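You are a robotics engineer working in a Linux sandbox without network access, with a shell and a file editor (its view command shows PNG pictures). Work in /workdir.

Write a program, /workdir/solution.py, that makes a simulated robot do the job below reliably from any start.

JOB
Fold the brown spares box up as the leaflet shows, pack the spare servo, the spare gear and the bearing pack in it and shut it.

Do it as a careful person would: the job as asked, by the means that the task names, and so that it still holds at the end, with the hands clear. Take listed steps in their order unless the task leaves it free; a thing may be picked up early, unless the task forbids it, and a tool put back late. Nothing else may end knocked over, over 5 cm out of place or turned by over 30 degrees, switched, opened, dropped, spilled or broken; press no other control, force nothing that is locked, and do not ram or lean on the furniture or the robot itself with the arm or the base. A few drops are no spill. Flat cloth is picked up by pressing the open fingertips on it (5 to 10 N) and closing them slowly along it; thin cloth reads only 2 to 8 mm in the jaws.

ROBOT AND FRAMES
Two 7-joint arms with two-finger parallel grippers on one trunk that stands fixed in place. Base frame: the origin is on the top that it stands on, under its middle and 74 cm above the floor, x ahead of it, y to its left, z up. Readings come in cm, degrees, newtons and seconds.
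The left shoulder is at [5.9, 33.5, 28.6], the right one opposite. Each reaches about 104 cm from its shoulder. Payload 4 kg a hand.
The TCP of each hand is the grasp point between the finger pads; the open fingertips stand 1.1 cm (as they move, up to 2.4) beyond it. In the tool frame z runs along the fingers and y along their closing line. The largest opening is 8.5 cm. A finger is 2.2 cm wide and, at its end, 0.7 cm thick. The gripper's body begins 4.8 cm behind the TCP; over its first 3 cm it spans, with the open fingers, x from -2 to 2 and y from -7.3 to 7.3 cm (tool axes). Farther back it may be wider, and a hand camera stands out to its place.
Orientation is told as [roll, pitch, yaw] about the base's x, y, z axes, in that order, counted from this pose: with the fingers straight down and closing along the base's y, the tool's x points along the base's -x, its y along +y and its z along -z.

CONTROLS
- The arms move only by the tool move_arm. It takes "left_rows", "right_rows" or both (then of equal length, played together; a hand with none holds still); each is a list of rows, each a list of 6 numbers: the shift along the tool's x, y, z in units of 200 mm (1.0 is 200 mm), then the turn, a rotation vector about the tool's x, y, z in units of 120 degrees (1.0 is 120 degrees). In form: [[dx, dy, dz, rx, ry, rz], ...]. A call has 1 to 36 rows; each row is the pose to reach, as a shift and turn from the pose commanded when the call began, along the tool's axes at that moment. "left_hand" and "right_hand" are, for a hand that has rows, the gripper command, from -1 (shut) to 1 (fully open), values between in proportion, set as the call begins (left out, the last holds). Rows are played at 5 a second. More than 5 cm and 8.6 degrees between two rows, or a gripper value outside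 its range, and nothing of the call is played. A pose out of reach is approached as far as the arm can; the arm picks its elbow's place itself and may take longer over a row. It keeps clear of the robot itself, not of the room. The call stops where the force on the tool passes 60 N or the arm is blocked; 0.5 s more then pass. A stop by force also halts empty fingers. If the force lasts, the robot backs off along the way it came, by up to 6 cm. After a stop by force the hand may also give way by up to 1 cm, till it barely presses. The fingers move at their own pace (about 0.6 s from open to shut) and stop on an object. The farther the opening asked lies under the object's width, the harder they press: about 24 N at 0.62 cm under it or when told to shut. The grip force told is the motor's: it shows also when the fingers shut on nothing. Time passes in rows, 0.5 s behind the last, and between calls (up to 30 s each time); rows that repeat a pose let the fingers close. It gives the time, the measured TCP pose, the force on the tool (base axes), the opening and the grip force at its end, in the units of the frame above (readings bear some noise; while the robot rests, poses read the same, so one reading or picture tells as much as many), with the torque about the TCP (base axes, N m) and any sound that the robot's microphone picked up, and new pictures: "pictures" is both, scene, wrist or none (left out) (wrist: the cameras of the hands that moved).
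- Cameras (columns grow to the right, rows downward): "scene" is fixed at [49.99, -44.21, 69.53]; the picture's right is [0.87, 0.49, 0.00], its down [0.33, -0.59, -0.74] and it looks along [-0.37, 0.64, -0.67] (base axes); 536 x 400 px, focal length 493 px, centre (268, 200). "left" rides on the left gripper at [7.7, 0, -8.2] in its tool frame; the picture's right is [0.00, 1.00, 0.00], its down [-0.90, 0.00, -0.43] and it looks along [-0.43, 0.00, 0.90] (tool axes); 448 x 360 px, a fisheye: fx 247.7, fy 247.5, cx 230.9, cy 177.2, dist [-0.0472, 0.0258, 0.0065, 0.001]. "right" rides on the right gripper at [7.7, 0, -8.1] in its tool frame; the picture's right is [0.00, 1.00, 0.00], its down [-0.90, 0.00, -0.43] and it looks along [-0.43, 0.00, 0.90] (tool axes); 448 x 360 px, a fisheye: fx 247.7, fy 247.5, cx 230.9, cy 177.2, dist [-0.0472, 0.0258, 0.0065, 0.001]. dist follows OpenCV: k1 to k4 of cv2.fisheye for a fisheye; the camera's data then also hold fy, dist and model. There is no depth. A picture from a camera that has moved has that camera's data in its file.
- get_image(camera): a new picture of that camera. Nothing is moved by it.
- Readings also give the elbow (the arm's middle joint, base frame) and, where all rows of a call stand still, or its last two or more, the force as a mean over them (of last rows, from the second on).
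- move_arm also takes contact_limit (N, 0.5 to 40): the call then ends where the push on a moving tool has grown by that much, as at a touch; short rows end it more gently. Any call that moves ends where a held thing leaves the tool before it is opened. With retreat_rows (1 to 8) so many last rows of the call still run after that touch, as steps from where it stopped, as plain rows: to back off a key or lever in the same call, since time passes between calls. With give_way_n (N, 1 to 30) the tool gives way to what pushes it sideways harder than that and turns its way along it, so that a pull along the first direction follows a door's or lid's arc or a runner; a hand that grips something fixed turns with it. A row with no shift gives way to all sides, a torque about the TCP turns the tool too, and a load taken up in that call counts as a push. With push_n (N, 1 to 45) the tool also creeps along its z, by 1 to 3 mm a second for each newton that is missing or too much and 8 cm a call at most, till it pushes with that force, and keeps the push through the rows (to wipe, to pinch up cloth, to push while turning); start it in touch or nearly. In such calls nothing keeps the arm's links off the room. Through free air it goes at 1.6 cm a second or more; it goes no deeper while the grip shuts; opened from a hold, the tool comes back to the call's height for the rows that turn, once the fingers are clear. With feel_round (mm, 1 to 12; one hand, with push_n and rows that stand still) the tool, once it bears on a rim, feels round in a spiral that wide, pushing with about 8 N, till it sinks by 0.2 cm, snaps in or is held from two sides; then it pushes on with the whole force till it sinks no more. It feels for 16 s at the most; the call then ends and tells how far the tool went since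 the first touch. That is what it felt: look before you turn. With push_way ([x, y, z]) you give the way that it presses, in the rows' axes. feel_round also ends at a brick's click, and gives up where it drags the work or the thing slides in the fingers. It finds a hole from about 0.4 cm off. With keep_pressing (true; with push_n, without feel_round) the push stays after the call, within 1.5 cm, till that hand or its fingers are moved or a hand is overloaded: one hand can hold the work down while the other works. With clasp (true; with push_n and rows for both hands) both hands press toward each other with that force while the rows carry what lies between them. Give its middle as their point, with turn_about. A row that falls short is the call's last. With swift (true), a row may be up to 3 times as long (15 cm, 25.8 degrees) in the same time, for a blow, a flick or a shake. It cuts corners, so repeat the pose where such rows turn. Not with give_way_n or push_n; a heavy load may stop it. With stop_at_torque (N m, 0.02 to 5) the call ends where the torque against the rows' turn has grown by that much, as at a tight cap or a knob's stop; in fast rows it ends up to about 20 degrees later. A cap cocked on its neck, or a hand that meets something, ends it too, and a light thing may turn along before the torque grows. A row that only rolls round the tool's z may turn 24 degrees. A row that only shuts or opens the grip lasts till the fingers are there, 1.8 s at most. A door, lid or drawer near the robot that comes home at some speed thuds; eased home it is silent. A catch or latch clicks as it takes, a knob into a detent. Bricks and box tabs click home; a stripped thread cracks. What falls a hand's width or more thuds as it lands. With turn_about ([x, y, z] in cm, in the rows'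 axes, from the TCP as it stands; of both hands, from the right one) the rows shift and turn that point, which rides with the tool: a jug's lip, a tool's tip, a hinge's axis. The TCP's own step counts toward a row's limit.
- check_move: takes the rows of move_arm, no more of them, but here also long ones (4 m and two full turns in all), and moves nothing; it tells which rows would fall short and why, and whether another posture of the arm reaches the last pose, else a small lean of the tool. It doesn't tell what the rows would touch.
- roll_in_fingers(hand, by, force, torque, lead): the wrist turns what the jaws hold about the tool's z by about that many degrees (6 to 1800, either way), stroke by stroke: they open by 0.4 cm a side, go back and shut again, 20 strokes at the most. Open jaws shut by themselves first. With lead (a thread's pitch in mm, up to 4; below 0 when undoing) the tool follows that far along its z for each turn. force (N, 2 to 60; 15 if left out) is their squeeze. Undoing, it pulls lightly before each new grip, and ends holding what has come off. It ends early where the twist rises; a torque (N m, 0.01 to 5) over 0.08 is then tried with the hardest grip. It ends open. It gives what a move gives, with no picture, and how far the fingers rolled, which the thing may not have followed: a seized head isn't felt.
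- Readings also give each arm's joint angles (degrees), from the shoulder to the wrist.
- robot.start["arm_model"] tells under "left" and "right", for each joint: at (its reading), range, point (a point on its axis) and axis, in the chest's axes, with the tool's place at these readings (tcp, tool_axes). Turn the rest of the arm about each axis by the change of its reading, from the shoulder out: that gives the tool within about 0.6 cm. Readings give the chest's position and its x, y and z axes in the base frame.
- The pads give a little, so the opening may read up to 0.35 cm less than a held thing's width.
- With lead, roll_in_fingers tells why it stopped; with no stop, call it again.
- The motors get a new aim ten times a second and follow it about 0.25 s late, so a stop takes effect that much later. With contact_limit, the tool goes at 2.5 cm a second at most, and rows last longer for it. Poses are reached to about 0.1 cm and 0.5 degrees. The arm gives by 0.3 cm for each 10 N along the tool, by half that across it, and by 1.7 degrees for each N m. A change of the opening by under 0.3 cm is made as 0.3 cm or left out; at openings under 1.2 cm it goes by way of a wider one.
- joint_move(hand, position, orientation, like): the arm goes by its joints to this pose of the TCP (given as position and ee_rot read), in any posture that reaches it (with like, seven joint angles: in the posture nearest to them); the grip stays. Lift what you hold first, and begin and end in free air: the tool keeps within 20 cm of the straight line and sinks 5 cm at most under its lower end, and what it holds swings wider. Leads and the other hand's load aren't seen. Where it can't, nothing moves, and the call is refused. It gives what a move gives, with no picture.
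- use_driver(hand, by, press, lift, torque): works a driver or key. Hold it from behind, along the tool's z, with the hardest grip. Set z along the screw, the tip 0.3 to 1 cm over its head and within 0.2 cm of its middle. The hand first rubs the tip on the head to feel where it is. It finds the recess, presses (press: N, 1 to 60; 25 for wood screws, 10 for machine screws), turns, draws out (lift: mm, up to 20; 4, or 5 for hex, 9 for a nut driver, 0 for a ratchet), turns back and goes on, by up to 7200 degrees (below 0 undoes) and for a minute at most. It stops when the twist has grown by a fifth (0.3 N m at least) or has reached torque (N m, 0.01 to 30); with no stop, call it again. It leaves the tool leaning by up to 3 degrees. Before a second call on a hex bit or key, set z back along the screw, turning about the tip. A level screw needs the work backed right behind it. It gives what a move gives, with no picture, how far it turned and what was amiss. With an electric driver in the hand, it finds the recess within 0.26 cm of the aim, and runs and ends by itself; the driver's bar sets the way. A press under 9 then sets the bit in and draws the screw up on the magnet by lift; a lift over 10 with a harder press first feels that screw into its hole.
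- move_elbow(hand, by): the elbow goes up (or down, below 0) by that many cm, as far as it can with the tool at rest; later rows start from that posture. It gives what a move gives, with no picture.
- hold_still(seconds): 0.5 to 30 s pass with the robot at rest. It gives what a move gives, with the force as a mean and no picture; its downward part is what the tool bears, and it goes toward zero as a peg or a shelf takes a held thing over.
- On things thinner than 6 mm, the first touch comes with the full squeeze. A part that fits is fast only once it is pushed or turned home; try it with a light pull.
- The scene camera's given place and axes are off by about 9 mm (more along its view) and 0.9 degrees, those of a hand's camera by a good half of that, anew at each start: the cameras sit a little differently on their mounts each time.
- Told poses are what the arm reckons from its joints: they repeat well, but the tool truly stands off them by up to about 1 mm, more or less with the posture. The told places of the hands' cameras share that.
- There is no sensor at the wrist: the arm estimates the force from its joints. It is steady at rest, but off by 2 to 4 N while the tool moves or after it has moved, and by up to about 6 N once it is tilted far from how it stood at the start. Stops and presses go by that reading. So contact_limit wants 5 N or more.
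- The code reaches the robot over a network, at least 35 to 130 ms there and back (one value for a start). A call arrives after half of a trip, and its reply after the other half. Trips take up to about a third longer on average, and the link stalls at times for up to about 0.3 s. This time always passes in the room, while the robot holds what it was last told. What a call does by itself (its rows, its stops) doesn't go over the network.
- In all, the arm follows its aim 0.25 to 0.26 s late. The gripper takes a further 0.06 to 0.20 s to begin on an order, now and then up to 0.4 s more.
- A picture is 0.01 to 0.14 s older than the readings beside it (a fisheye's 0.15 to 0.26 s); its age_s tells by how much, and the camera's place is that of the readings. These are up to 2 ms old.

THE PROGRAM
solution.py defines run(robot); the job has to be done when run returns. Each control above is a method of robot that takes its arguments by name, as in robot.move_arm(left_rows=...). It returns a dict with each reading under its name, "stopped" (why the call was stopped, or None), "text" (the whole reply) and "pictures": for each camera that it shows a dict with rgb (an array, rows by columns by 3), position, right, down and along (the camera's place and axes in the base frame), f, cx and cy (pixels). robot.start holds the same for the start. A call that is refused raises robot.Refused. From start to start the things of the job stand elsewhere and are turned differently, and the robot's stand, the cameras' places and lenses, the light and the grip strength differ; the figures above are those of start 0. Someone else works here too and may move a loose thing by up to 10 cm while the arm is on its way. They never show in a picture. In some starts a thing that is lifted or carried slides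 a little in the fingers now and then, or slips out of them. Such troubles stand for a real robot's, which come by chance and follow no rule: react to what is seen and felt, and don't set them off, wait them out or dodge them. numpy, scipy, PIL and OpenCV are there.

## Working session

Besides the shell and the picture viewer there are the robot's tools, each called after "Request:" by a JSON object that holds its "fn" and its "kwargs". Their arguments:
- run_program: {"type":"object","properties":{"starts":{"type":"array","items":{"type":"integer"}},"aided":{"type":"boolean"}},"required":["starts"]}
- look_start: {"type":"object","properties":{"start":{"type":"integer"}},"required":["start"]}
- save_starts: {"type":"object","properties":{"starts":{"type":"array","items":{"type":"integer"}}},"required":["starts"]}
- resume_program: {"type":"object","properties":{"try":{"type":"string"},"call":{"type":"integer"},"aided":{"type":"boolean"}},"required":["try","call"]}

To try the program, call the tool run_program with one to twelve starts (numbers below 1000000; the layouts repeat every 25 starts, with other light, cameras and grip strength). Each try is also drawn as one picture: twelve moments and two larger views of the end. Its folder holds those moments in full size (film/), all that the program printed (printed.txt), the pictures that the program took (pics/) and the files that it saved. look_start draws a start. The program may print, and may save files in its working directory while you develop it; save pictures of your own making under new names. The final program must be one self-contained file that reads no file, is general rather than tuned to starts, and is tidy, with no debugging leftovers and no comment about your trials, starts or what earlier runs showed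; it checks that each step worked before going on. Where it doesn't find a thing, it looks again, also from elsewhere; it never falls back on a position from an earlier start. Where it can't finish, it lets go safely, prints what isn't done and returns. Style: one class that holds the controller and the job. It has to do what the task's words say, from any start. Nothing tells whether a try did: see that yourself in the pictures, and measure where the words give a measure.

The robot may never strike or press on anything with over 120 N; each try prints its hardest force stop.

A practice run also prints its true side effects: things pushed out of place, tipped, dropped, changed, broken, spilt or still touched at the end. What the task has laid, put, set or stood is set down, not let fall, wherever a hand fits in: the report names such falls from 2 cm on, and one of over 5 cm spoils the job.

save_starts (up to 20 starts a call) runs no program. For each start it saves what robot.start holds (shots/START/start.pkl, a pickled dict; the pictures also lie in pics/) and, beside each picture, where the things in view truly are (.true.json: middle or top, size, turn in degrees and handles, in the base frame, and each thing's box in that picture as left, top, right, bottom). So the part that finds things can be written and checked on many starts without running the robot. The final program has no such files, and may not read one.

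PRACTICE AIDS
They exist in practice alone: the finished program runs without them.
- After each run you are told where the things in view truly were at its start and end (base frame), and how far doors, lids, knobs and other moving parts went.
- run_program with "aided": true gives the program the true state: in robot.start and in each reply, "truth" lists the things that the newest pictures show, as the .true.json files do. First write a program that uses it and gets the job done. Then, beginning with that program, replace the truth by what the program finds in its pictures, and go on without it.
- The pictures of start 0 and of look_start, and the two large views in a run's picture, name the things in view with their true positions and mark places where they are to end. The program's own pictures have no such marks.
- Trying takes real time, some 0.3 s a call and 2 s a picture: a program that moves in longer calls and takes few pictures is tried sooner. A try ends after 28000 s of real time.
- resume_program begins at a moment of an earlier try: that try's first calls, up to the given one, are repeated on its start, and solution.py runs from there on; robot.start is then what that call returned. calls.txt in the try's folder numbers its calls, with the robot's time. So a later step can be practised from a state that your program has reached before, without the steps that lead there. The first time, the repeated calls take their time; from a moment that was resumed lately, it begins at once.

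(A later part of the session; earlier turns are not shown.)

Request:
{"fn": "run_program", "kwargs": {"starts": [0,1,2,3,4,5,6,7,8,9,10,11], "aided": true}}

```text
start 0: the program ran to its end; ended at 22 s after 11 calls; force stops 0; side effects: none; picture: runs/053_start0/film.png
truly, at the start (base frame, cm): brown spares box middle [15.9, 13.5, 0.2], turned 9.0 degrees; spare servo middle [16.8, -14.1, 1.0], turned -32.0 degrees; brown spares box inside top [15.9, 13.7, 0.3], turned 9.0 degrees; spare gear middle [4.2, -11.8, 1.0], turned -132.0 degrees; bearing pack middle [17.8, 60.9, 1.1], turned -113.0 degrees; brown spares box right front ear middle [29.4, 5.3, 0.2], turned to -0.0 degrees (shut 90.0, open 0.0); brown spares box right side middle [27.8, 15.4, 0.2], turned to 0.0 degrees (shut 90.0, open 0.0); brown spares box right back ear middle [26.3, 25.3, 0.2], turned to 0.0 degrees (shut 90.0, open 0.0); brown spares box front wall middle [17.5, 3.6, 0.2], turned to -0.0 degrees (shut 90.0, open 0.0); brown spares box wall top middle [17.9, 0.9, 0.2], turned to -0.0 degrees (shut 90.0, open 0.0); brown spares box inner wall middle [18.3, -1.8, 0.2], turned to 0.0 degrees (shut 90.0, open 0.0); brown spares box right lid wing middle [23.7, 34.9, 0.2], turned to 0.0 degrees (shut 90.0, open 0.0); brown spares box lid flap middle [11.5, 41.9, 0.2], turned to 0.0 degrees (shut 90.0, open 0.0); brown spares box back wall middle [14.3, 23.5, 0.2], turned to -0.0 degrees (shut 90.0, open 0.0); brown spares box lid middle [12.9, 32.9, 0.2], turned to 0.0 degrees (shut 90.0, open 0.0)
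truly, at the end (base frame, cm): brown spares box middle [15.9, 13.5, 0.2], turned 9.0 degrees; spare servo middle [16.8, -14.1, 1.0], turned -32.0 degrees; brown spares box inside top [15.9, 13.7, 0.3], turned 9.0 degrees; spare gear middle [4.2, -11.8, 1.0], turned -132.0 degrees; bearing pack middle [17.8, 60.9, 1.1], turned -113.0 degrees; brown spares box right front ear middle [29.4, 5.3, 0.2], turned to -0.0 degrees (shut 90.0, open 0.0)
truly, parts that move: brown spares box right front ear turns from 90 (shut) to 0 (open) degrees: -0 at the start, -0 to -0 on the way, -0 at the end; brown spares box right side turns from 90 (shut) to 0 (open) degrees: 0 at the start, 0 to 0 on the way, 0 at the end; brown spares box right back ear turns from 90 (shut) to 0 (open) degrees: 0 at the start, 0 to 0 on the way, 0 at the end; brown spares box front wall turns from 90 (shut) to 0 (open) degrees: -0 at the start, -0 to -0 on the way, -0 at the end; brown spares box wall top turns from 90 (shut) to 0 (open) degrees: -0 at the start, -0 to -0 on the way, -0 at the end; brown spares box inner wall turns from 90 (shut) to 0 (open) degrees: 0 at the start, 0 to 0 on the way, 0 at the end; brown spares box right lid wing turns from 90 (shut) to 0 (open) degrees: 0 at the start, 0 to 0 on the way, 0 at the end; brown spares box lid flap turns from 90 (shut) to 0 (open) degrees: 0 at the start, 0 to 0 on the way, 0 at the end
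left None
right None
True (array([20.9,  3.5, 78.6, -0.3, 97.9,  0.7]), np.float64(7.4))
True (array([46.1, 12.5, 67.9, -0.4, 99.7, -0. ]), np.float64(-1.0))

start 1: the program ran to its end; ended at 22 s after 11 calls; force stops 0; side effects: none; picture: runs/053_start1/film.png
truly, at the start (base frame, cm): brown spares box middle [15.4, -15.1, 0.2], turned 167.0 degrees; spare servo middle [4.7, 15.0, 1.0], turned 163.0 degrees; brown spares box inside top [15.4, -15.2, 0.3], turned 167.0 degrees; spare gear middle [18.8, 12.7, 1.0], turned 46.0 degrees; bearing pack middle [18.5, -58.9, 1.1], turned -152.0 degrees; box leaflet middle [46.6, -17.8, 13.3], turned -85.0 degrees; brown spares box left front ear middle [29.4, -7.7, 0.2], turned to -0.0 degrees (shut 90.0, open 0.0); brown spares box inner wall middle [18.8, 0.1, 0.2], turned to 0.0 degrees (shut 90.0, open 0.0); brown spares box wall top middle [18.2, -2.6, 0.2], turned to -0.0 degrees (shut 90.0, open 0.0); brown spares box left side middle [27.2, -17.7, 0.2], turned to 0.0 degrees (shut 90.0, open 0.0); brown spares box front wall middle [17.6, -5.2, 0.2], turned to -0.0 degrees (shut 90.0, open 0.0); brown spares box left lid wing middle [21.8, -36.9, 0.2], turned to 0.0 degrees (shut 90.0, open 0.0); brown spares box left back ear middle [25.0, -27.5, 0.2], turned to 0.0 degrees (shut 90.0, open 0.0); brown spares box right front ear middle [5.9, -2.4, 0.2], turned to -0.0 degrees (shut 90.0, open 0.0); brown spares box back wall middle [13.2, -24.9, 0.2], turned to -0.0 degrees (shut 90.0, open 0.0)
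truly, at the end (base frame, cm): brown spares box middle [15.4, -15.1, 0.2], turned 167.0 degrees; spare servo middle [4.7, 15.0, 1.0], turned 163.0 degrees; brown spares box inside top [15.4, -15.2, 0.3], turned 167.0 degrees; spare gear middle [18.8, 12.7, 1.0], turned 46.0 degrees; bearing pack middle [18.5, -58.9, 1.1], turned -152.0 degrees; box leaflet middle [46.6, -17.8, 13.3], turned -85.0 degrees
truly, parts that move: brown spares box left front ear turns from 90 (shut) to 0 (open) degrees: -0 at the start, -0 to -0 on the way, -0 at the end; brown spares box inner wall turns from 90 (shut) to 0 (open) degrees: 0 at the start, 0 to 0 on the way, 0 at the end; brown spares box wall top turns from 90 (shut) to 0 (open) degrees: -0 at the start, -0 to -0 on the way, -0 at the end; brown spares box left side turns from 90 (shut) to 0 (open) degrees: 0 at the start, 0 to 0 on the way, 0 at the end; brown spares box front wall turns from 90 (shut) to 0 (open) degrees: -0 at the start, -0 to -0 on the way, -0 at the end; brown spares box left lid wing turns from 90 (shut) to 0 (open) degrees: 0 at the start, 0 to 0 on the way, 0 at the end; brown spares box left back ear turns from 90 (shut) to 0 (open) degrees: 0 at the start, 0 to 0 on the way, 0 at the end; brown spares box right front ear turns from 90 (shut) to 0 (open) degrees: -0 at the start, -0 to -0 on the way, -0 at the end
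left None
right None
True (array([-46.1,  12.5,  67.9,   0.2,  99.7,   0.1]), np.float64(-1.2))
True (array([-24.2,  12.3,  68.1,   0.5,  99.7,  -0.4]), np.float64(2.2))

start 2: the program ran to its end; ended at 18 s after 11 calls; force stops 0; side effects: none; picture: runs/053_start2/film.png
truly, at the start (base frame, cm): brown spares box middle [16.3, 16.0, 0.2], turned 176.0 degrees; spare servo middle [15.5, 42.8, 1.0], turned -163.0 degrees; brown spares box inside top [16.2, 15.9, 0.3], turned 176.0 degrees; spare gear middle [7.9, 56.5, 1.0], turned -140.0 degrees; bearing pack middle [16.5, -24.0, 1.1], turned -45.0 degrees; box leaflet middle [43.7, 15.2, 13.3], turned -103.0 degrees; brown spares box left back ear middle [27.6, 5.3, 0.2], turned to 0.0 degrees (shut 90.0, open 0.0); brown spares box left side middle [28.3, 15.3, 0.2], turned to 0.0 degrees (shut 90.0, open 0.0); brown spares box left lid wing middle [26.0, -4.6, 0.2], turned to 0.0 degrees (shut 90.0, open 0.0); brown spares box back wall middle [15.6, 6.0, 0.2], turned to -0.0 degrees (shut 90.0, open 0.0); brown spares box left front ear middle [28.9, 25.5, 0.2], turned to -0.0 degrees (shut 90.0, open 0.0); brown spares box lid middle [15.0, -3.5, 0.2], turned to 0.0 degrees (shut 90.0, open 0.0); brown spares box lid flap middle [14.4, -12.6, 0.2], turned to 0.0 degrees (shut 90.0, open 0.0); brown spares box front wall middle [16.9, 26.1, 0.2], turned to -0.0 degrees (shut 90.0, open 0.0)
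truly, at the end (base frame, cm): brown spares box middle [16.3, 16.0, 0.2], turned 176.0 degrees; spare servo middle [15.5, 42.8, 1.0], turned -163.0 degrees; brown spares box inside top [16.2, 15.9, 0.3], turned 176.0 degrees; spare gear middle [7.9, 56.5, 1.0], turned -140.0 degrees; bearing pack middle [16.5, -24.0, 1.1], turned -45.0 degrees; box leaflet middle [43.7, 15.2, 13.3], turned -103.0 degrees; brown spares box left lid wing middle [26.0, -4.6, 0.2], turned to 0.0 degrees (shut 90.0, open 0.0); brown spares box left back ear middle [27.6, 5.3, 0.2], turned to 0.0 degrees (shut 90.0, open 0.0)
truly, parts that move: brown spares box left back ear turns from 90 (shut) to 0 (open) degrees: 0 at the start, 0 to 0 on the way, 0 at the end; brown spares box left side turns from 90 (shut) to 0 (open) degrees: 0 at the start, 0 to 0 on the way, 0 at the end; brown spares box left lid wing turns from 90 (shut) to 0 (open) degrees: 0 at the start, 0 to 0 on the way, 0 at the end; brown spares box back wall turns from 90 (shut) to 0 (open) degrees: -0 at the start, -0 to -0 on the way, -0 at the end; brown spares box left front ear turns from 90 (shut) to 0 (open) degrees: -0 at the start, -0 to -0 on the way, -0 at the end; brown spares box lid turns from 90 (shut) to 0 (open) degrees: 0 at the start, 0 to 0 on the way, 0 at the end; brown spares box lid flap turns from 90 (shut) to 0 (open) degrees: 0 at the start, 0 to 0 on the way, 0 at the end; brown spares box front wall turns from 90 (shut) to 0 (open) degrees: -0 at the start, -0 to -0 on the way, -0 at the end
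left None
right None
True (array([82. ,  4.7, 77.2, -0.7, 98.3,  0.9]), np.float64(8.9))
True (array([49.6, 12.4, 68. , -0.1, 99.7, -0.3]), np.float64(-0.1))

start 3: the program ran to its end; ended at 21 s after 11 calls; force stops 0; side effects: none; picture: runs/053_start3/film.png
truly, at the start (base frame, cm): brown spares box middle [16.5, 6.3, 0.2], turned -8.0 degrees; spare servo middle [6.4, -21.7, 1.0], turned -10.0 degrees; brown spares box inside top [16.6, 6.5, 0.3], turned -8.0 degrees; spare gear middle [18.0, -19.4, 1.0], turned -59.0 degrees; bearing pack middle [18.7, 55.1, 1.1], turned -132.0 degrees; brown spares box right front ear middle [27.0, -5.5, 0.2], turned to -0.0 degrees (shut 90.0, open 0.0); brown spares box right side middle [28.5, 4.6, 0.2], turned to 0.0 degrees (shut 90.0, open 0.0); brown spares box right lid wing middle [30.2, 24.5, 0.2], turned to 0.0 degrees (shut 90.0, open 0.0); brown spares box lid flap middle [20.5, 34.7, 0.2], turned to 0.0 degrees (shut 90.0, open 0.0); brown spares box right back ear middle [29.8, 14.5, 0.2], turned to 0.0 degrees (shut 90.0, open 0.0); brown spares box front wall middle [15.1, -3.7, 0.2], turned to -0.0 degrees (shut 90.0, open 0.0); brown spares box wall top middle [14.7, -6.4, 0.2], turned to -0.0 degrees (shut 90.0, open 0.0); brown spares box lid middle [19.3, 25.7, 0.2], turned to 0.0 degrees (shut 90.0, open 0.0); brown spares box inner wall middle [14.4, -9.1, 0.2], turned to 0.0 degrees (shut 90.0, open 0.0); brown spares box back wall middle [17.9, 16.3, 0.2], turned to -0.0 degrees (shut 90.0, open 0.0)
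truly, at the end (base frame, cm): brown spares box middle [16.5, 6.3, 0.2], turned -8.0 degrees; spare servo middle [6.4, -21.7, 1.0], turned -10.0 degrees; brown spares box inside top [16.6, 6.5, 0.3], turned -8.0 degrees; spare gear middle [18.0, -19.4, 1.0], turned -59.0 degrees; bearing pack middle [18.7, 55.1, 1.1], turned -132.0 degrees; brown spares box right front ear middle [27.0, -5.5, 0.2], turned to -0.0 degrees (shut 90.0, open 0.0)
truly, parts that move: brown spares box right front ear turns from 90 (shut) to 0 (open) degrees: -0 at the start, -0 to -0 on the way, -0 at the end; brown spares box right side turns from 90 (shut) to 0 (open) degrees: 0 at the start, 0 to 0 on the way, 0 at the end; brown spares box right lid wing turns from 90 (shut) to 0 (open) degrees: 0 at the start, 0 to 0 on the way, 0 at the end; brown spares box lid flap turns from 90 (shut) to 0 (open) degrees: 0 at the start, 0 to 0 on the way, 0 at the end; brown spares box right back ear turns from 90 (shut) to 0 (open) degrees: 0 at the start, 0 to 0 on the way, 0 at the end; brown spares box front wall turns from 90 (shut) to 0 (open) degrees: -0 at the start, -0 to -0 on the way, -0 at the end; brown spares box wall top turns from 90 (shut) to 0 (open) degrees: -0 at the start, -0 to -0 on the way, -0 at the end; brown spares box lid turns from 90 (shut) to 0 (open) degrees: 0 at the start, 0 to 0 on the way, 0 at the end
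left None
right None
True (array([ 3.3,  3.4, 78.6, -0.1, 98.2,  0.5]), np.float64(5.0))
True (array([42.2, 12.4, 68. ,  0.3, 99.7, -0.6]), np.float64(0.8))

start 4: the program ran to its end; ended at 22 s after 11 calls; force stops 0; side effects: none; picture: runs/053_start4/film.png
truly, at the start (base frame, cm): brown spares box middle [24.6, -30.2, 0.2], turned -15.0 degrees; spare servo middle [23.5, -64.4, 1.0], turned 106.0 degrees; brown spares box inside top [24.6, -30.0, 0.3], turned -15.0 degrees; spare gear middle [-0.6, -61.9, 1.0], turned 177.0 degrees; bearing pack middle [29.8, 9.6, 1.1], turned -143.0 degrees; brown spares box right front ear middle [33.7, -43.1, 0.2], turned to -0.0 degrees (shut 90.0, open 0.0); brown spares box lid flap middle [31.9, -2.4, 0.2], turned to 0.0 degrees (shut 90.0, open 0.0); brown spares box right lid wing middle [40.3, -13.7, 0.2], turned to 0.0 degrees (shut 90.0, open 0.0); brown spares box right side middle [36.3, -33.2, 0.2], turned to 0.0 degrees (shut 90.0, open 0.0); brown spares box lid middle [29.6, -11.2, 0.2], turned to -0.0 degrees (shut 90.0, open 0.0); brown spares box right back ear middle [38.8, -23.5, 0.2], turned to 0.0 degrees (shut 90.0, open 0.0); brown spares box back wall middle [27.2, -20.4, 0.2], turned to -0.0 degrees (shut 90.0, open 0.0); brown spares box left lid wing middle [19.0, -8.1, 0.2], turned to 0.0 degrees (shut 90.0, open 0.0); brown spares box wall top middle [21.4, -42.6, 0.2], turned to -0.0 degrees (shut 90.0, open 0.0); brown spares box inner wall middle [20.7, -45.2, 0.2], turned to -0.0 degrees (shut 90.0, open 0.0); brown spares box front wall middle [22.1, -39.9, 0.2], turned to -0.0 degrees (shut 90.0, open 0.0)
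truly, at the end (base frame, cm): brown spares box middle [24.6, -30.2, 0.2], turned -15.0 degrees; spare servo middle [23.5, -64.4, 1.0], turned 106.0 degrees; brown spares box inside top [24.6, -30.0, 0.3], turned -15.0 degrees; spare gear middle [-0.6, -61.9, 1.0], turned 177.0 degrees; bearing pack middle [29.8, 9.6, 1.1], turned -143.0 degrees; brown spares box lid flap middle [31.9, -2.4, 0.2], turned to 0.0 degrees (shut 90.0, open 0.0)
truly, parts that move: brown spares box right front ear turns from 90 (shut) to 0 (open) degrees: -0 at the start, -0 to -0 on the way, -0 at the end; brown spares box lid flap turns from 90 (shut) to 0 (open) degrees: 0 at the start, 0 to 0 on the way, 0 at the end; brown spares box right lid wing turns from 90 (shut) to 0 (open) degrees: 0 at the start, 0 to 0 on the way, 0 at the end; brown spares box right side turns from 90 (shut) to 0 (open) degrees: 0 at the start, 0 to 0 on the way, 0 at the end; brown spares box lid turns from 90 (shut) to 0 (open) degrees: -0 at the start, -0 to -0 on the way, -0 at the end; brown spares box right back ear turns from 90 (shut) to 0 (open) degrees: 0 at the start, 0 to 0 on the way, 0 at the end; brown spares box back wall turns from 90 (shut) to 0 (open) degrees: -0 at the start, -0 to -0 on the way, -0 at the end; brown spares box left lid wing turns from 90 (shut) to 0 (open) degrees: 0 at the start, 0 to 0 on the way, 0 at the end
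left None
right None
True (array([-52. ,  12.5,  67.8,   0. ,  99.9,   0.1]), np.float64(-0.4))
True (array([-19.6,  12.3,  68.1,   0.8,  99.7,  -0.9]), np.float64(3.8))

start 5: the program ran to its end; ended at 22 s after 11 calls; force stops 0; side effects: none; picture: runs/053_start5/film.png
truly, at the start (base frame, cm): brown spares box middle [20.2, -8.5, 0.2], turned 166.0 degrees; spare servo middle [33.0, 15.0, 1.0], turned -37.0 degrees; brown spares box inside top [20.1, -8.6, 0.3], turned 166.0 degrees; spare gear middle [11.2, 24.6, 1.0], turned 98.0 degrees; bearing pack middle [23.4, -55.9, 1.1], turned 122.0 degrees; box leaflet middle [50.0, -18.7, 13.3], turned -93.0 degrees; brown spares box left front ear middle [34.3, -1.4, 0.2], turned to -0.0 degrees (shut 90.0, open 0.0); brown spares box left lid wing middle [26.1, -30.5, 0.2], turned to 0.0 degrees (shut 90.0, open 0.0); brown spares box left side middle [31.9, -11.4, 0.2], turned to 0.0 degrees (shut 90.0, open 0.0); brown spares box inner wall middle [23.9, 6.6, 0.2], turned to 0.0 degrees (shut 90.0, open 0.0); brown spares box wall top middle [23.2, 4.0, 0.2], turned to -0.0 degrees (shut 90.0, open 0.0); brown spares box left back ear middle [29.4, -21.1, 0.2], turned to 0.0 degrees (shut 90.0, open 0.0); brown spares box front wall middle [22.6, 1.3, 0.2], turned to -0.0 degrees (shut 90.0, open 0.0)
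truly, at the end (base frame, cm): brown spares box middle [20.2, -8.5, 0.2], turned 166.0 degrees; spare servo middle [33.0, 15.0, 1.0], turned -37.0 degrees; brown spares box inside top [20.1, -8.6, 0.3], turned 166.0 degrees; spare gear middle [11.2, 24.6, 1.0], turned 98.0 degrees; bearing pack middle [23.4, -55.9, 1.1], turned 122.0 degrees; box leaflet middle [50.0, -18.7, 13.3], turned -93.0 degrees
truly, parts that move: brown spares box left front ear turns from 90 (shut) to 0 (open) degrees: -0 at the start, -0 to -0 on the way, -0 at the end; brown spares box left lid wing turns from 90 (shut) to 0 (open) degrees: 0 at the start, 0 to 0 on the way, 0 at the end; brown spares box left side turns from 90 (shut) to 0 (open) degrees: 0 at the start, 0 to 0 on the way, 0 at the end; brown spares box inner wall turns from 90 (shut) to 0 (open) degrees: 0 at the start, 0 to 0 on the way, 0 at the end; brown spares box wall top turns from 90 (shut) to 0 (open) degrees: -0 at the start, -0 to -0 on the way, -0 at the end; brown spares box left back ear turns from 90 (shut) to 0 (open) degrees: 0 at the start, 0 to 0 on the way, 0 at the end; brown spares box front wall turns from 90 (shut) to 0 (open) degrees: -0 at the start, -0 to -0 on the way, -0 at the end
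left None
right None
True (array([-26.8,  12.6,  67.7,   0.3, 100. ,   0. ]), np.float64(-1.4))
True (array([-17.2,  12.4,  67.9,   0.4,  99.7,  -0.3]), np.float64(0.8))

start 6: the program ran to its end; ended at 21 s after 11 calls; force stops 0; side effects: none; picture: runs/053_start6/film.png
truly, at the start (base frame, cm): brown spares box middle [8.8, -17.6, 0.2], turned 168.0 degrees; spare servo middle [24.5, 16.8, 1.0], turned 75.0 degrees; brown spares box inside top [8.8, -17.8, 0.3], turned 168.0 degrees; spare gear middle [7.3, 9.0, 1.0], turned -72.0 degrees; bearing pack middle [21.6, -44.3, 1.1], turned -123.0 degrees; box leaflet middle [43.7, -11.5, 13.3], turned -75.0 degrees; brown spares box left front ear middle [22.8, -10.2, 0.2], turned to -0.0 degrees (shut 90.0, open 0.0); brown spares box left side middle [20.6, -20.2, 0.2], turned to 0.0 degrees (shut 90.0, open 0.0); brown spares box inner wall middle [12.1, -2.5, 0.2], turned to 0.0 degrees (shut 90.0, open 0.0); brown spares box wall top middle [11.6, -5.1, 0.2], turned to -0.0 degrees (shut 90.0, open 0.0); brown spares box front wall middle [11.0, -7.8, 0.2], turned to -0.0 degrees (shut 90.0, open 0.0); brown spares box left back ear middle [18.5, -30.0, 0.2], turned to 0.0 degrees (shut 90.0, open 0.0)
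truly, at the end (base frame, cm): brown spares box middle [8.8, -17.6, 0.2], turned 168.0 degrees; spare servo middle [24.5, 16.8, 1.0], turned 75.0 degrees; brown spares box inside top [8.8, -17.8, 0.3], turned 168.0 degrees; spare gear middle [7.3, 9.0, 1.0], turned -72.0 degrees; bearing pack middle [21.6, -44.3, 1.1], turned -123.0 degrees; box leaflet middle [43.7, -11.5, 13.3], turned -75.0 degrees
truly, parts that move: brown spares box left front ear turns from 90 (shut) to 0 (open) degrees: -0 at the start, -0 to -0 on the way, -0 at the end; brown spares box left side turns from 90 (shut) to 0 (open) degrees: 0 at the start, 0 to 0 on the way, 0 at the end; brown spares box inner wall turns from 90 (shut) to 0 (open) degrees: 0 at the start, 0 to 0 on the way, 0 at the end; brown spares box wall top turns from 90 (shut) to 0 (open) degrees: -0 at the start, -0 to -0 on the way, -0 at the end; brown spares box front wall turns from 90 (shut) to 0 (open) degrees: -0 at the start, -0 to -0 on the way, -0 at the end; brown spares box left back ear turns from 90 (shut) to 0 (open) degrees: 0 at the start, 0 to 0 on the way, 0 at the end
left None
right None
True (array([-46.4,  12.5,  67.9,   0.2,  99.8,   0. ]), np.float64(-1.1))
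True (array([-37.8,  12.4,  68. ,   0.7,  99.8,  -1. ]), np.float64(4.1))

start 7: the program ran to its end; ended at 21 s after 11 calls; force stops 0; side effects: none; picture: runs/053_start7/film.png
truly, at the start (base frame, cm): brown spares box middle [13.7, 17.5, 0.2], turned -6.0 degrees; spare servo middle [26.9, -15.2, 1.0], turned -175.0 degrees; brown spares box inside top [13.7, 17.7, 0.3], turned -6.0 degrees; spare gear middle [12.2, -15.5, 1.0], turned -3.0 degrees; bearing pack middle [19.7, 57.5, 1.1], turned -43.0 degrees; brown spares box right front ear middle [24.5, 6.0, 0.2], turned to -0.0 degrees (shut 90.0, open 0.0); brown spares box right side middle [25.7, 16.1, 0.2], turned to 0.0 degrees (shut 90.0, open 0.0); brown spares box wall top middle [12.3, 4.8, 0.2], turned to -0.0 degrees (shut 90.0, open 0.0); brown spares box inner wall middle [12.0, 2.1, 0.2], turned to 0.0 degrees (shut 90.0, open 0.0); brown spares box front wall middle [12.6, 7.5, 0.2], turned to -0.0 degrees (shut 90.0, open 0.0); brown spares box right back ear middle [26.8, 26.1, 0.2], turned to 0.0 degrees (shut 90.0, open 0.0); brown spares box right lid wing middle [26.9, 36.1, 0.2], turned to 0.0 degrees (shut 90.0, open 0.0); brown spares box lid flap middle [16.9, 46.0, 0.2], turned to 0.0 degrees (shut 90.0, open 0.0); brown spares box back wall middle [14.8, 27.5, 0.2], turned to -0.0 degrees (shut 90.0, open 0.0)
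truly, at the end (base frame, cm): brown spares box middle [13.7, 17.5, 0.2], turned -6.0 degrees; spare servo middle [26.9, -15.2, 1.0], turned -175.0 degrees; brown spares box inside top [13.7, 17.7, 0.3], turned -6.0 degrees; spare gear middle [12.2, -15.5, 1.0], turned -3.0 degrees; bearing pack middle [19.7, 57.5, 1.1], turned -43.0 degrees
truly, parts that move: brown spares box right front ear turns from 90 (shut) to 0 (open) degrees: -0 at the start, -0 to -0 on the way, -0 at the end; brown spares box right side turns from 90 (shut) to 0 (open) degrees: 0 at the start, 0 to 0 on the way, 0 at the end; brown spares box wall top turns from 90 (shut) to 0 (open) degrees: -0 at the start, -0 to -0 on the way, -0 at the end; brown spares box inner wall turns from 90 (shut) to 0 (open) degrees: 0 at the start, 0 to 0 on the way, 0 at the end; brown spares box front wall turns from 90 (shut) to 0 (open) degrees: -0 at the start, -0 to -0 on the way, -0 at the end; brown spares box right back ear turns from 90 (shut) to 0 (open) degrees: 0 at the start, 0 to 0 on the way, 0 at the end; brown spares box right lid wing turns from 90 (shut) to 0 (open) degrees: 0 at the start, 0 to 0 on the way, 0 at the end; brown spares box lid flap turns from 90 (shut) to 0 (open) degrees: 0 at the start, 0 to 0 on the way, 0 at the end
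left None
right None
True (array([ 29.2,  12.5,  67.9,  -0.7, 100. ,   1. ]), np.float64(4.2))
True (array([47.2, 12.3, 68.1, -0.1, 99.5, -0.3]), np.float64(0.0))

start 8: the program ran to its end; ended at 21 s after 11 calls; force stops 0; side effects: none; picture: runs/053_start8/film.png
truly, at the start (base frame, cm): brown spares box middle [25.0, 13.7, 0.2], turned 1.0 degrees; spare servo middle [29.3, -24.5, 1.0], turned -69.0 degrees; brown spares box inside top [25.0, 13.9, 0.3], turned 1.0 degrees; spare gear middle [24.6, -12.7, 1.0], turned 172.0 degrees; bearing pack middle [21.1, 67.6, 1.1], turned -98.0 degrees; brown spares box right front ear middle [37.3, 3.8, 0.2], turned to -0.0 degrees (shut 90.0, open 0.0); brown spares box right side middle [37.0, 14.0, 0.2], turned to 0.0 degrees (shut 90.0, open 0.0); brown spares box front wall middle [25.2, 3.6, 0.2], turned to -0.0 degrees (shut 90.0, open 0.0); brown spares box wall top middle [25.3, 0.9, 0.2], turned to -0.0 degrees (shut 90.0, open 0.0); brown spares box inner wall middle [25.4, -1.8, 0.2], turned to 0.0 degrees (shut 90.0, open 0.0); brown spares box right back ear middle [36.8, 24.0, 0.2], turned to 0.0 degrees (shut 90.0, open 0.0); brown spares box back wall middle [24.7, 23.8, 0.2], turned to -0.0 degrees (shut 90.0, open 0.0); brown spares box left front ear middle [13.2, 3.2, 0.2], turned to -0.0 degrees (shut 90.0, open 0.0); brown spares box left side middle [12.9, 13.4, 0.2], turned to 0.0 degrees (shut 90.0, open 0.0); brown spares box right lid wing middle [35.5, 33.9, 0.2], turned to 0.0 degrees (shut 90.0, open 0.0); brown spares box left back ear middle [12.7, 23.4, 0.2], turned to 0.0 degrees (shut 90.0, open 0.0)
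truly, at the end (base frame, cm): brown spares box middle [25.0, 13.7, 0.2], turned 1.0 degrees; spare servo middle [29.3, -24.5, 1.0], turned -69.0 degrees; brown spares box inside top [25.0, 13.9, 0.3], turned 1.0 degrees; spare gear middle [24.6, -12.7, 1.0], turned 172.0 degrees; bearing pack middle [21.1, 67.6, 1.1], turned -98.0 degrees; brown spares box inner wall middle [25.4, -1.8, 0.2], turned to 0.0 degrees (shut 90.0, open 0.0); brown spares box wall top middle [25.3, 0.9, 0.2], turned to -0.0 degrees (shut 90.0, open 0.0); brown spares box right front ear middle [37.3, 3.8, 0.2], turned to -0.0 degrees (shut 90.0, open 0.0); brown spares box front wall middle [25.2, 3.6, 0.2], turned to -0.0 degrees (shut 90.0, open 0.0)
truly, parts that move: brown spares box right front ear turns from 90 (shut) to 0 (open) degrees: -0 at the start, -0 to -0 on the way, -0 at the end; brown spares box right side turns from 90 (shut) to 0 (open) degrees: 0 at the start, 0 to 0 on the way, 0 at the end; brown spares box front wall turns from 90 (shut) to 0 (open) degrees: -0 at the start, -0 to -0 on the way, -0 at the end; brown spares box wall top turns from 90 (shut) to 0 (open) degrees: -0 at the start, -0 to -0 on the way, -0 at the end; brown spares box inner wall turns from 90 (shut) to 0 (open) degrees: 0 at the start, 0 to 0 on the way, 0 at the end; brown spares box right back ear turns from 90 (shut) to 0 (open) degrees: 0 at the start, 0 to 0 on the way, 0 at the end; brown spares box back wall turns from 90 (shut) to 0 (open) degrees: -0 at the start, -0 to -0 on the way, -0 at the end; brown spares box left front ear turns from 90 (shut) to 0 (open) degrees: -0 at the start, -0 to -0 on the way, -0 at the end
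left None
right None
True (array([ 18.8,  12.6,  67.7,  -0.7, 100. ,   0.9]), np.float64(3.7))
True (array([49.8, 12.5, 67.9,  0.1, 99.8, -0.3]), np.float64(-0.5))

start 9: the program ran to its end; ended at 22 s after 11 calls; force stops 0; side effects: none; picture: runs/053_start9/film.png
truly, at the start (base frame, cm): brown spares box middle [26.1, -26.3, 0.2], turned -20.0 degrees; spare servo middle [26.2, -51.5, 1.0], turned 91.0 degrees; brown spares box inside top [26.2, -26.2, 0.3], turned -20.0 degrees; spare gear middle [21.9, -61.0, 1.0], turned 47.0 degrees; bearing pack middle [8.9, 15.2, 1.1], turned -118.0 degrees; brown spares box lid flap middle [35.8, 0.7, 0.2], turned to 0.0 degrees (shut 90.0, open 0.0); brown spares box lid middle [32.7, -7.8, 0.2], turned to 0.0 degrees (shut 90.0, open 0.0); brown spares box right lid wing middle [43.2, -11.2, 0.2], turned to 0.0 degrees (shut 90.0, open 0.0); brown spares box left lid wing middle [22.4, -3.8, 0.2], turned to 0.0 degrees (shut 90.0, open 0.0); brown spares box back wall middle [29.5, -16.8, 0.2], turned to -0.0 degrees (shut 90.0, open 0.0); brown spares box right back ear middle [40.8, -20.9, 0.2], turned to 0.0 degrees (shut 90.0, open 0.0); brown spares box left back ear middle [18.1, -12.8, 0.2], turned to 0.0 degrees (shut 90.0, open 0.0); brown spares box right front ear middle [34.0, -40.0, 0.2], turned to -0.0 degrees (shut 90.0, open 0.0); brown spares box right side middle [37.5, -30.4, 0.2], turned to 0.0 degrees (shut 90.0, open 0.0); brown spares box inner wall middle [20.9, -40.9, 0.2], turned to 0.0 degrees (shut 90.0, open 0.0); brown spares box wall top middle [21.8, -38.4, 0.2], turned to -0.0 degrees (shut 90.0, open 0.0)
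truly, at the end (base frame, cm): brown spares box middle [26.1, -26.3, 0.2], turned -20.0 degrees; spare servo middle [26.2, -51.5, 1.0], turned 91.0 degrees; brown spares box inside top [26.2, -26.2, 0.3], turned -20.0 degrees; spare gear middle [21.9, -61.0, 1.0], turned 47.0 degrees; bearing pack middle [8.9, 15.2, 1.1], turned -118.0 degrees; brown spares box lid flap middle [35.8, 0.7, 0.2], turned to 0.0 degrees (shut 90.0, open 0.0); brown spares box right front ear middle [34.0, -40.0, 0.2], turned to -0.0 degrees (shut 90.0, open 0.0)
truly, parts that move: brown spares box lid flap turns from 90 (shut) to 0 (open) degrees: 0 at the start, 0 to 0 on the way, 0 at the end; brown spares box lid turns from 90 (shut) to 0 (open) degrees: 0 at the start, 0 to 0 on the way, 0 at the end; brown spares box right lid wing turns from 90 (shut) to 0 (open) degrees: 0 at the start, 0 to 0 on the way, 0 at the end; brown spares box left lid wing turns from 90 (shut) to 0 (open) degrees: 0 at the start, 0 to 0 on the way, 0 at the end; brown spares box back wall turns from 90 (shut) to 0 (open) degrees: -0 at the start, -0 to -0 on the way, -0 at the end; brown spares box right back ear turns from 90 (shut) to 0 (open) degrees: 0 at the start, 0 to 0 on the way, 0 at the end; brown spares box left back ear turns from 90 (shut) to 0 (open) degrees: 0 at the start, 0 to 0 on the way, 0 at the end; brown spares box right front ear turns from 90 (shut) to 0 (open) degrees: -0 at the start, -0 to -0 on the way, -0 at the end
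left None
right None
True (array([-49.9,  12.4,  68. ,  -0.4,  99.7,   0.8]), np.float64(1.7))
True (array([-21.3,   8.3,  73.1,   0.5,  98.9,  -0.6]), np.float64(4.4))

start 10: the program ran to its end; ended at 22 s after 11 calls; force stops 0; side effects: none; picture: runs/053_start10/film.png
truly, at the start (base frame, cm): brown spares box middle [5.9, -13.8, 0.2], turned -178.0 degrees; spare servo middle [0.0, 17.6, 1.0], turned 65.0 degrees; spare gear middle [9.7, 23.5, 1.0], turned 166.0 degrees; bearing pack middle [20.2, -61.3, 1.1], turned -19.0 degrees; box leaflet middle [39.0, -23.3, 13.3], turned -107.0 degrees; brown spares box left side middle [18.0, -13.5, 0.2], turned to 0.0 degrees (shut 90.0, open 0.0); brown spares box left front ear middle [17.6, -3.2, 0.2], turned to -0.0 degrees (shut 90.0, open 0.0); brown spares box left back ear middle [18.3, -23.5, 0.2], turned to 0.0 degrees (shut 90.0, open 0.0)
truly, at the end (base frame, cm): brown spares box middle [5.9, -13.8, 0.2], turned -178.0 degrees; spare servo middle [0.0, 17.6, 1.0], turned 65.0 degrees; brown spares box inside top [5.9, -14.0, 0.3], turned -178.0 degrees; spare gear middle [9.7, 23.5, 1.0], turned 166.0 degrees; bearing pack middle [20.2, -61.3, 1.1], turned -19.0 degrees
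truly, parts that move: brown spares box left side turns from 90 (shut) to 0 (open) degrees: 0 at the start, 0 to 0 on the way, 0 at the end; brown spares box left front ear turns from 90 (shut) to 0 (open) degrees: -0 at the start, -0 to -0 on the way, -0 at the end; brown spares box left back ear turns from 90 (shut) to 0 (open) degrees: 0 at the start, 0 to 0 on the way, 0 at the end
left None
right None
True (array([-46.7,  12.4,  68. ,   0. ,  99.7,   0.1]), np.float64(0.6))
True (array([-41.2,  12.5,  67.9,  -0.5,  99.7,   0.3]), np.float64(-2.1))

start 11: the program ran to its end; ended at 22 s after 11 calls; force stops 0; side effects: none; picture: runs/053_start11/film.png
truly, at the start (base frame, cm): brown spares box middle [8.7, 15.9, 0.2], turned -171.0 degrees; spare servo middle [32.1, 42.4, 1.0], turned 49.0 degrees; brown spares box inside top [8.7, 15.7, 0.3], turned -171.0 degrees; spare gear middle [22.0, 40.2, 1.0], turned 1.0 degrees; bearing pack middle [13.0, -21.7, 1.1], turned 163.0 degrees; box leaflet middle [43.5, 1.6, 13.3], turned -103.0 degrees; brown spares box left lid wing middle [22.7, -2.1, 0.2], turned to 0.0 degrees (shut 90.0, open 0.0); brown spares box left back ear middle [22.1, 7.8, 0.2], turned to 0.0 degrees (shut 90.0, open 0.0); brown spares box left side middle [20.6, 17.7, 0.2], turned to 0.0 degrees (shut 90.0, open 0.0); brown spares box lid middle [11.7, -3.5, 0.2], turned to 0.0 degrees (shut 90.0, open 0.0); brown spares box lid flap middle [13.1, -12.5, 0.2], turned to 0.0 degrees (shut 90.0, open 0.0); brown spares box back wall middle [10.3, 5.9, 0.2], turned to -0.0 degrees (shut 90.0, open 0.0)
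truly, at the end (base frame, cm): brown spares box middle [8.7, 15.9, 0.2], turned -171.0 degrees; spare servo middle [32.1, 42.4, 1.0], turned 49.0 degrees; brown spares box inside top [8.7, 15.7, 0.3], turned -171.0 degrees; spare gear middle [22.0, 40.2, 1.0], turned 1.0 degrees; bearing pack middle [13.0, -21.7, 1.1], turned 163.0 degrees; box leaflet middle [43.5, 1.6, 13.3], turned -103.0 degrees
truly, parts that move: brown spares box left lid wing turns from 90 (shut) to 0 (open) degrees: 0 at the start, 0 to 0 on the way, 0 at the end; brown spares box left back ear turns from 90 (shut) to 0 (open) degrees: 0 at the start, 0 to 0 on the way, 0 at the end; brown spares box left side turns from 90 (shut) to 0 (open) degrees: 0 at the start, 0 to 0 on the way, 0 at the end; brown spares box lid turns from 90 (shut) to 0 (open) degrees: 0 at the start, 0 to 0 on the way, 0 at the end; brown spares box lid flap turns from 90 (shut) to 0 (open) degrees: 0 at the start, 0 to 0 on the way, 0 at the end; brown spares box back wall turns from 90 (shut) to 0 (open) degrees: -0 at the start, -0 to -0 on the way, -0 at the end
left None
right None
True (array([25.1,  9.6, 71.5, -0.7, 99.1,  0.8]), np.float64(3.9))
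True (array([47.2, 12.4, 67.9,  0.2, 99.8, -0.6]), np.float64(1.0))
```

```bash
cd /workdir; for d in $(ls -d runs/* | tail -12); do echo $d $(cat $d/printed.txt | tr '\n' ' ' | sed 's/array//g;s/  */ /g' | cut -c1-50); done
```

```text
runs/053_start0 left None right None True (([20.9, 3.5, 78.6, -0.3
runs/053_start1 left None right None True (([-46.1, 12.5, 67.9, 0.
runs/053_start10 left None right None True (([-46.7, 12.4, 68. , 0.
runs/053_start11 left None right None True (([25.1, 9.6, 71.5, -0.7
runs/053_start2 left None right None True (([82. , 4.7, 77.2, -0.7
runs/053_start3 left None right None True (([ 3.3, 3.4, 78.6, -0.1
runs/053_start4 left None right None True (([-52. , 12.5, 67.8, 0.
runs/053_start5 left None right None True (([-26.8, 12.6, 67.7, 0.
runs/053_start6 left None right None True (([-46.4, 12.5, 67.9, 0.
runs/053_start7 left None right None True (([ 29.2, 12.5, 67.9, -0
runs/053_start8 left None right None True (([ 18.8, 12.6, 67.7, -0
runs/053_start9 left None right None True (([-49.9, 12.4, 68. , -0
```

Request:
{"fn": "run_program", "kwargs": {"starts": [14,16,22,23], "aided": true}}

```text
start 14: the program ran to its end; ended at 22 s after 11 calls; force stops 0; side effects: none; picture: runs/054_start14/film.png
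truly, at the start (base frame, cm): brown spares box middle [26.5, 35.7, 0.2], turned 123.0 degrees; spare servo middle [47.8, 50.7, 1.0], turned 21.0 degrees; brown spares box inside top [26.4, 35.6, 0.3], turned 123.0 degrees; spare gear middle [25.0, 57.5, 1.0], turned -45.0 degrees; bearing pack middle [3.2, -9.8, 1.1], turned 153.0 degrees; box leaflet middle [31.5, 2.3, 13.3], turned -155.0 degrees; brown spares box inner wall middle [39.6, 44.1, 0.2], turned to 0.0 degrees (shut 90.0, open 0.0); brown spares box wall top middle [37.3, 42.6, 0.2], turned to -0.0 degrees (shut 90.0, open 0.0); brown spares box front wall middle [35.0, 41.1, 0.2], turned to -0.0 degrees (shut 90.0, open 0.0); brown spares box right front ear middle [28.7, 51.4, 0.2], turned to -0.0 degrees (shut 90.0, open 0.0); brown spares box left side middle [33.0, 25.6, 0.2], turned to 0.0 degrees (shut 90.0, open 0.0); brown spares box left front ear middle [41.7, 31.1, 0.2], turned to -0.0 degrees (shut 90.0, open 0.0); brown spares box left back ear middle [24.6, 20.2, 0.2], turned to 0.0 degrees (shut 90.0, open 0.0); brown spares box right side middle [20.0, 45.9, 0.2], turned to 0.0 degrees (shut 90.0, open 0.0); brown spares box left lid wing middle [15.7, 15.7, 0.2], turned to 0.0 degrees (shut 90.0, open 0.0); brown spares box back wall middle [18.1, 30.3, 0.2], turned to -0.0 degrees (shut 90.0, open 0.0)
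truly, at the end (base frame, cm): brown spares box middle [26.5, 35.7, 0.2], turned 123.0 degrees; spare servo middle [47.8, 50.7, 1.0], turned 21.0 degrees; brown spares box inside top [26.4, 35.6, 0.3], turned 123.0 degrees; spare gear middle [25.0, 57.5, 1.0], turned -45.0 degrees; bearing pack middle [3.2, -9.8, 1.1], turned 153.0 degrees; box leaflet middle [31.5, 2.3, 13.3], turned -155.0 degrees; brown spares box inner wall middle [39.6, 44.1, 0.2], turned to 0.0 degrees (shut 90.0, open 0.0); brown spares box wall top middle [37.3, 42.6, 0.2], turned to -0.0 degrees (shut 90.0, open 0.0)
truly, parts that move: brown spares box inner wall turns from 90 (shut) to 0 (open) degrees: 0 at the start, 0 to 0 on the way, 0 at the end; brown spares box wall top turns from 90 (shut) to 0 (open) degrees: -0 at the start, -0 to -0 on the way, -0 at the end; brown spares box front wall turns from 90 (shut) to 0 (open) degrees: -0 at the start, -0 to -0 on the way, -0 at the end; brown spares box right front ear turns from 90 (shut) to 0 (open) degrees: -0 at the start, -0 to -0 on the way, -0 at the end; brown spares box left side turns from 90 (shut) to 0 (open) degrees: 0 at the start, 0 to 0 on the way, 0 at the end; brown spares box left front ear turns from 90 (shut) to 0 (open) degrees: -0 at the start, -0 to -0 on the way, -0 at the end; brown spares box left back ear turns from 90 (shut) to 0 (open) degrees: 0 at the start, 0 to 0 on the way, 0 at the end; brown spares box right side turns from 90 (shut) to 0 (open) degrees: 0 at the start, 0 to 0 on the way, 0 at the end
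left None
right None
True (array([23.8, 12.3, 68.1, -0.3, 99.5,  0.3]), np.float64(1.8))
True (array([43.6, 12.4, 68. , -0. , 99.7, -0.2]), np.float64(0.4))

start 16: the program ran to its end; ended at 21 s after 11 calls; force stops 0; side effects: none; picture: runs/054_start16/film.png
truly, at the start (base frame, cm): brown spares box middle [27.2, 38.5, 0.2], turned 151.0 degrees; spare servo middle [31.5, 63.1, 1.0], turned 170.0 degrees; brown spares box inside top [27.1, 38.4, 0.3], turned 151.0 degrees; spare gear middle [46.9, 57.7, 1.0], turned -30.0 degrees; bearing pack middle [12.6, 7.8, 1.1], turned 143.0 degrees; box leaflet middle [31.6, -3.4, 13.3], turned -150.0 degrees; brown spares box inner wall middle [34.8, 52.0, 0.2], turned to 0.0 degrees (shut 90.0, open 0.0); brown spares box wall top middle [33.5, 49.7, 0.2], turned to -0.0 degrees (shut 90.0, open 0.0); brown spares box left front ear middle [42.7, 41.6, 0.2], turned to -0.0 degrees (shut 90.0, open 0.0); brown spares box front wall middle [32.1, 47.3, 0.2], turned to -0.0 degrees (shut 90.0, open 0.0); brown spares box left lid wing middle [27.1, 15.7, 0.2], turned to 0.0 degrees (shut 90.0, open 0.0); brown spares box right front ear middle [21.7, 53.3, 0.2], turned to -0.0 degrees (shut 90.0, open 0.0); brown spares box left back ear middle [32.8, 23.9, 0.2], turned to 0.0 degrees (shut 90.0, open 0.0); brown spares box left side middle [37.7, 32.6, 0.2], turned to 0.0 degrees (shut 90.0, open 0.0); brown spares box lid flap middle [13.2, 13.4, 0.2], turned to 0.0 degrees (shut 90.0, open 0.0); brown spares box lid middle [17.6, 21.4, 0.2], turned to 0.0 degrees (shut 90.0, open 0.0)
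truly, at the end (base frame, cm): brown spares box middle [27.2, 38.5, 0.2], turned 151.0 degrees; spare servo middle [31.5, 63.1, 1.0], turned 170.0 degrees; brown spares box inside top [27.1, 38.4, 0.3], turned 151.0 degrees; spare gear middle [46.9, 57.7, 1.0], turned -30.0 degrees; bearing pack middle [12.6, 7.8, 1.1], turned 143.0 degrees; box leaflet middle [31.6, -3.4, 13.3], turned -150.0 degrees; brown spares box inner wall middle [34.8, 52.0, 0.2], turned to 0.0 degrees (shut 90.0, open 0.0); brown spares box wall top middle [33.5, 49.7, 0.2], turned to -0.0 degrees (shut 90.0, open 0.0)
truly, parts that move: brown spares box inner wall turns from 90 (shut) to 0 (open) degrees: 0 at the start, 0 to 0 on the way, 0 at the end; brown spares box wall top turns from 90 (shut) to 0 (open) degrees: -0 at the start, -0 to -0 on the way, -0 at the end; brown spares box left front ear turns from 90 (shut) to 0 (open) degrees: -0 at the start, -0 to -0 on the way, -0 at the end; brown spares box front wall turns from 90 (shut) to 0 (open) degrees: -0 at the start, -0 to -0 on the way, -0 at the end; brown spares box left lid wing turns from 90 (shut) to 0 (open) degrees: 0 at the start, 0 to 0 on the way, 0 at the end; brown spares box right front ear turns from 90 (shut) to 0 (open) degrees: -0 at the start, -0 to -0 on the way, -0 at the end; brown spares box left back ear turns from 90 (shut) to 0 (open) degrees: 0 at the start, 0 to 0 on the way, 0 at the end; brown spares box left side turns from 90 (shut) to 0 (open) degrees: 0 at the start, 0 to 0 on the way, 0 at the end
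left None
right None
True (array([30.1, 12.4, 68.1, -0.5, 99.7,  0.8]), np.float64(3.1))
True (array([47.5, 12.4, 68. ,  0.4, 99.7, -0.8]), np.float64(1.3))

start 22: the program ran to its end; ended at 22 s after 11 calls; force stops 0; side effects: none; picture: runs/054_start22/film.png
truly, at the start (base frame, cm): brown spares box middle [25.5, -21.3, 0.2], turned 12.0 degrees; spare servo middle [25.2, -60.3, 1.0], turned 97.0 degrees; brown spares box inside top [25.4, -21.1, 0.3], turned 12.0 degrees; spare gear middle [26.5, -52.2, 1.0], turned 30.0 degrees; bearing pack middle [26.1, 18.0, 1.1], turned -119.0 degrees; brown spares box inner wall middle [28.7, -36.5, 0.2], turned to 0.0 degrees (shut 90.0, open 0.0); brown spares box right front ear middle [39.4, -28.8, 0.2], turned to -0.0 degrees (shut 90.0, open 0.0); brown spares box wall top middle [28.1, -33.8, 0.2], turned to -0.0 degrees (shut 90.0, open 0.0); brown spares box front wall middle [27.5, -31.1, 0.2], turned to -0.0 degrees (shut 90.0, open 0.0); brown spares box right back ear middle [35.2, -9.0, 0.2], turned to 0.0 degrees (shut 90.0, open 0.0); brown spares box right lid wing middle [32.1, 0.5, 0.2], turned to 0.0 degrees (shut 90.0, open 0.0); brown spares box right side middle [37.3, -18.8, 0.2], turned to 0.0 degrees (shut 90.0, open 0.0); brown spares box left front ear middle [15.8, -33.8, 0.2], turned to -0.0 degrees (shut 90.0, open 0.0); brown spares box back wall middle [23.4, -11.4, 0.2], turned to -0.0 degrees (shut 90.0, open 0.0); brown spares box lid middle [21.4, -2.1, 0.2], turned to 0.0 degrees (shut 90.0, open 0.0)
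truly, at the end (base frame, cm): brown spares box middle [25.5, -21.3, 0.2], turned 12.0 degrees; spare servo middle [25.2, -60.3, 1.0], turned 97.0 degrees; brown spares box inside top [25.4, -21.1, 0.3], turned 12.0 degrees; spare gear middle [26.5, -52.2, 1.0], turned 30.0 degrees; bearing pack middle [26.1, 18.0, 1.1], turned -119.0 degrees
truly, parts that move: brown spares box inner wall turns from 90 (shut) to 0 (open) degrees: 0 at the start, 0 to 0 on the way, 0 at the end; brown spares box right front ear turns from 90 (shut) to 0 (open) degrees: -0 at the start, -0 to -0 on the way, -0 at the end; brown spares box wall top turns from 90 (shut) to 0 (open) degrees: -0 at the start, -0 to -0 on the way, -0 at the end; brown spares box front wall turns from 90 (shut) to 0 (open) degrees: -0 at the start, -0 to -0 on the way, -0 at the end; brown spares box right back ear turns from 90 (shut) to 0 (open) degrees: 0 at the start, 0 to 0 on the way, 0 at the end; brown spares box right lid wing turns from 90 (shut) to 0 (open) degrees: 0 at the start, 0 to 0 on the way, 0 at the end; brown spares box right side turns from 90 (shut) to 0 (open) degrees: 0 at the start, 0 to 0 on the way, 0 at the end; brown spares box left front ear turns from 90 (shut) to 0 (open) degrees: -0 at the start, -0 to -0 on the way, -0 at the end
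left None
right None
True (array([-32. ,  12.6,  67.8,   0.9,  99.8,  -0.4]), np.float64(-3.4))
True (array([-17.7,  12.3,  68. ,   0.7,  99.8,  -0.7]), np.float64(3.7))

start 23: the program ran to its end; ended at 19 s after 11 calls; force stops 0; side effects: none; picture: runs/054_start23/film.png
truly, at the start (base frame, cm): brown spares box middle [10.7, 16.8, 0.2], turned -165.0 degrees; spare servo middle [17.4, 42.6, 1.0], turned 40.0 degrees; brown spares box inside top [10.8, 16.7, 0.3], turned -165.0 degrees; spare gear middle [15.3, 54.2, 1.0], turned 120.0 degrees; bearing pack middle [25.0, -17.1, 1.1], turned 173.0 degrees; box leaflet middle [41.9, 5.5, 13.3], turned -88.0 degrees; brown spares box left lid wing middle [26.7, 0.6, 0.2], turned to 0.0 degrees (shut 90.0, open 0.0); brown spares box left back ear middle [25.0, 10.4, 0.2], turned to 0.0 degrees (shut 90.0, open 0.0); brown spares box lid middle [15.9, -2.1, 0.2], turned to 0.0 degrees (shut 90.0, open 0.0); brown spares box lid flap middle [18.4, -10.9, 0.2], turned to 0.0 degrees (shut 90.0, open 0.0); brown spares box left side middle [22.4, 20.0, 0.2], turned to 0.0 degrees (shut 90.0, open 0.0); brown spares box back wall middle [13.4, 7.1, 0.2], turned to -0.0 degrees (shut 90.0, open 0.0); brown spares box right lid wing middle [5.4, -5.3, 0.2], turned to 0.0 degrees (shut 90.0, open 0.0); brown spares box left front ear middle [19.6, 29.9, 0.2], turned to -0.0 degrees (shut 90.0, open 0.0); brown spares box right back ear middle [1.8, 4.0, 0.2], turned to 0.0 degrees (shut 90.0, open 0.0)
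truly, at the end (base frame, cm): brown spares box middle [10.7, 16.8, 0.2], turned -165.0 degrees; spare servo middle [17.4, 42.6, 1.0], turned 40.0 degrees; brown spares box inside top [10.8, 16.7, 0.3], turned -165.0 degrees; spare gear middle [15.3, 54.2, 1.0], turned 120.0 degrees; bearing pack middle [25.0, -17.1, 1.1], turned 173.0 degrees; box leaflet middle [41.9, 5.5, 13.3], turned -88.0 degrees; brown spares box left lid wing middle [26.7, 0.6, 0.2], turned to 0.0 degrees (shut 90.0, open 0.0)
truly, parts that move: brown spares box left lid wing turns from 90 (shut) to 0 (open) degrees: 0 at the start, 0 to 0 on the way, 0 at the end; brown spares box left back ear turns from 90 (shut) to 0 (open) degrees: 0 at the start, 0 to 0 on the way, 0 at the end; brown spares box lid turns from 90 (shut) to 0 (open) degrees: 0 at the start, 0 to 0 on the way, 0 at the end; brown spares box lid flap turns from 90 (shut) to 0 (open) degrees: 0 at the start, 0 to 0 on the way, 0 at the end; brown spares box left side turns from 90 (shut) to 0 (open) degrees: 0 at the start, 0 to 0 on the way, 0 at the end; brown spares box back wall turns from 90 (shut) to 0 (open) degrees: -0 at the start, -0 to -0 on the way, -0 at the end; brown spares box right lid wing turns from 90 (shut) to 0 (open) degrees: 0 at the start, 0 to 0 on the way, 0 at the end; brown spares box left front ear turns from 90 (shut) to 0 (open) degrees: -0 at the start, -0 to -0 on the way, -0 at the end
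left None
right None
True (array([83. ,  4.7, 77.3, -0.7, 98.1,  0.8]), np.float64(8.0))
True (array([47.2, 12.4, 67.9,  0.1, 99.7, -0.5]), np.float64(1.2))
```

```bash
cd /workdir; cat > my/t3.py <<'EOF'
import pickle,glob,cv2,numpy as np,sys
rows=[]
for n in sys.argv[1:]:
    f=glob.glob(f'runs/05[34]_start{n}/survey.pkl')[0]; out,T,_=pickle.load(open(f,'rb'))
    rows.append(np.hstack([cv2.resize(p['rgb'][...,::-1],(380,300)) for c,p in out[3:]]))
cv2.imwrite('my/m.png',np.vstack(rows))
EOF
python my/t3.py 0 10 14 16
```

```text
(no output)
```

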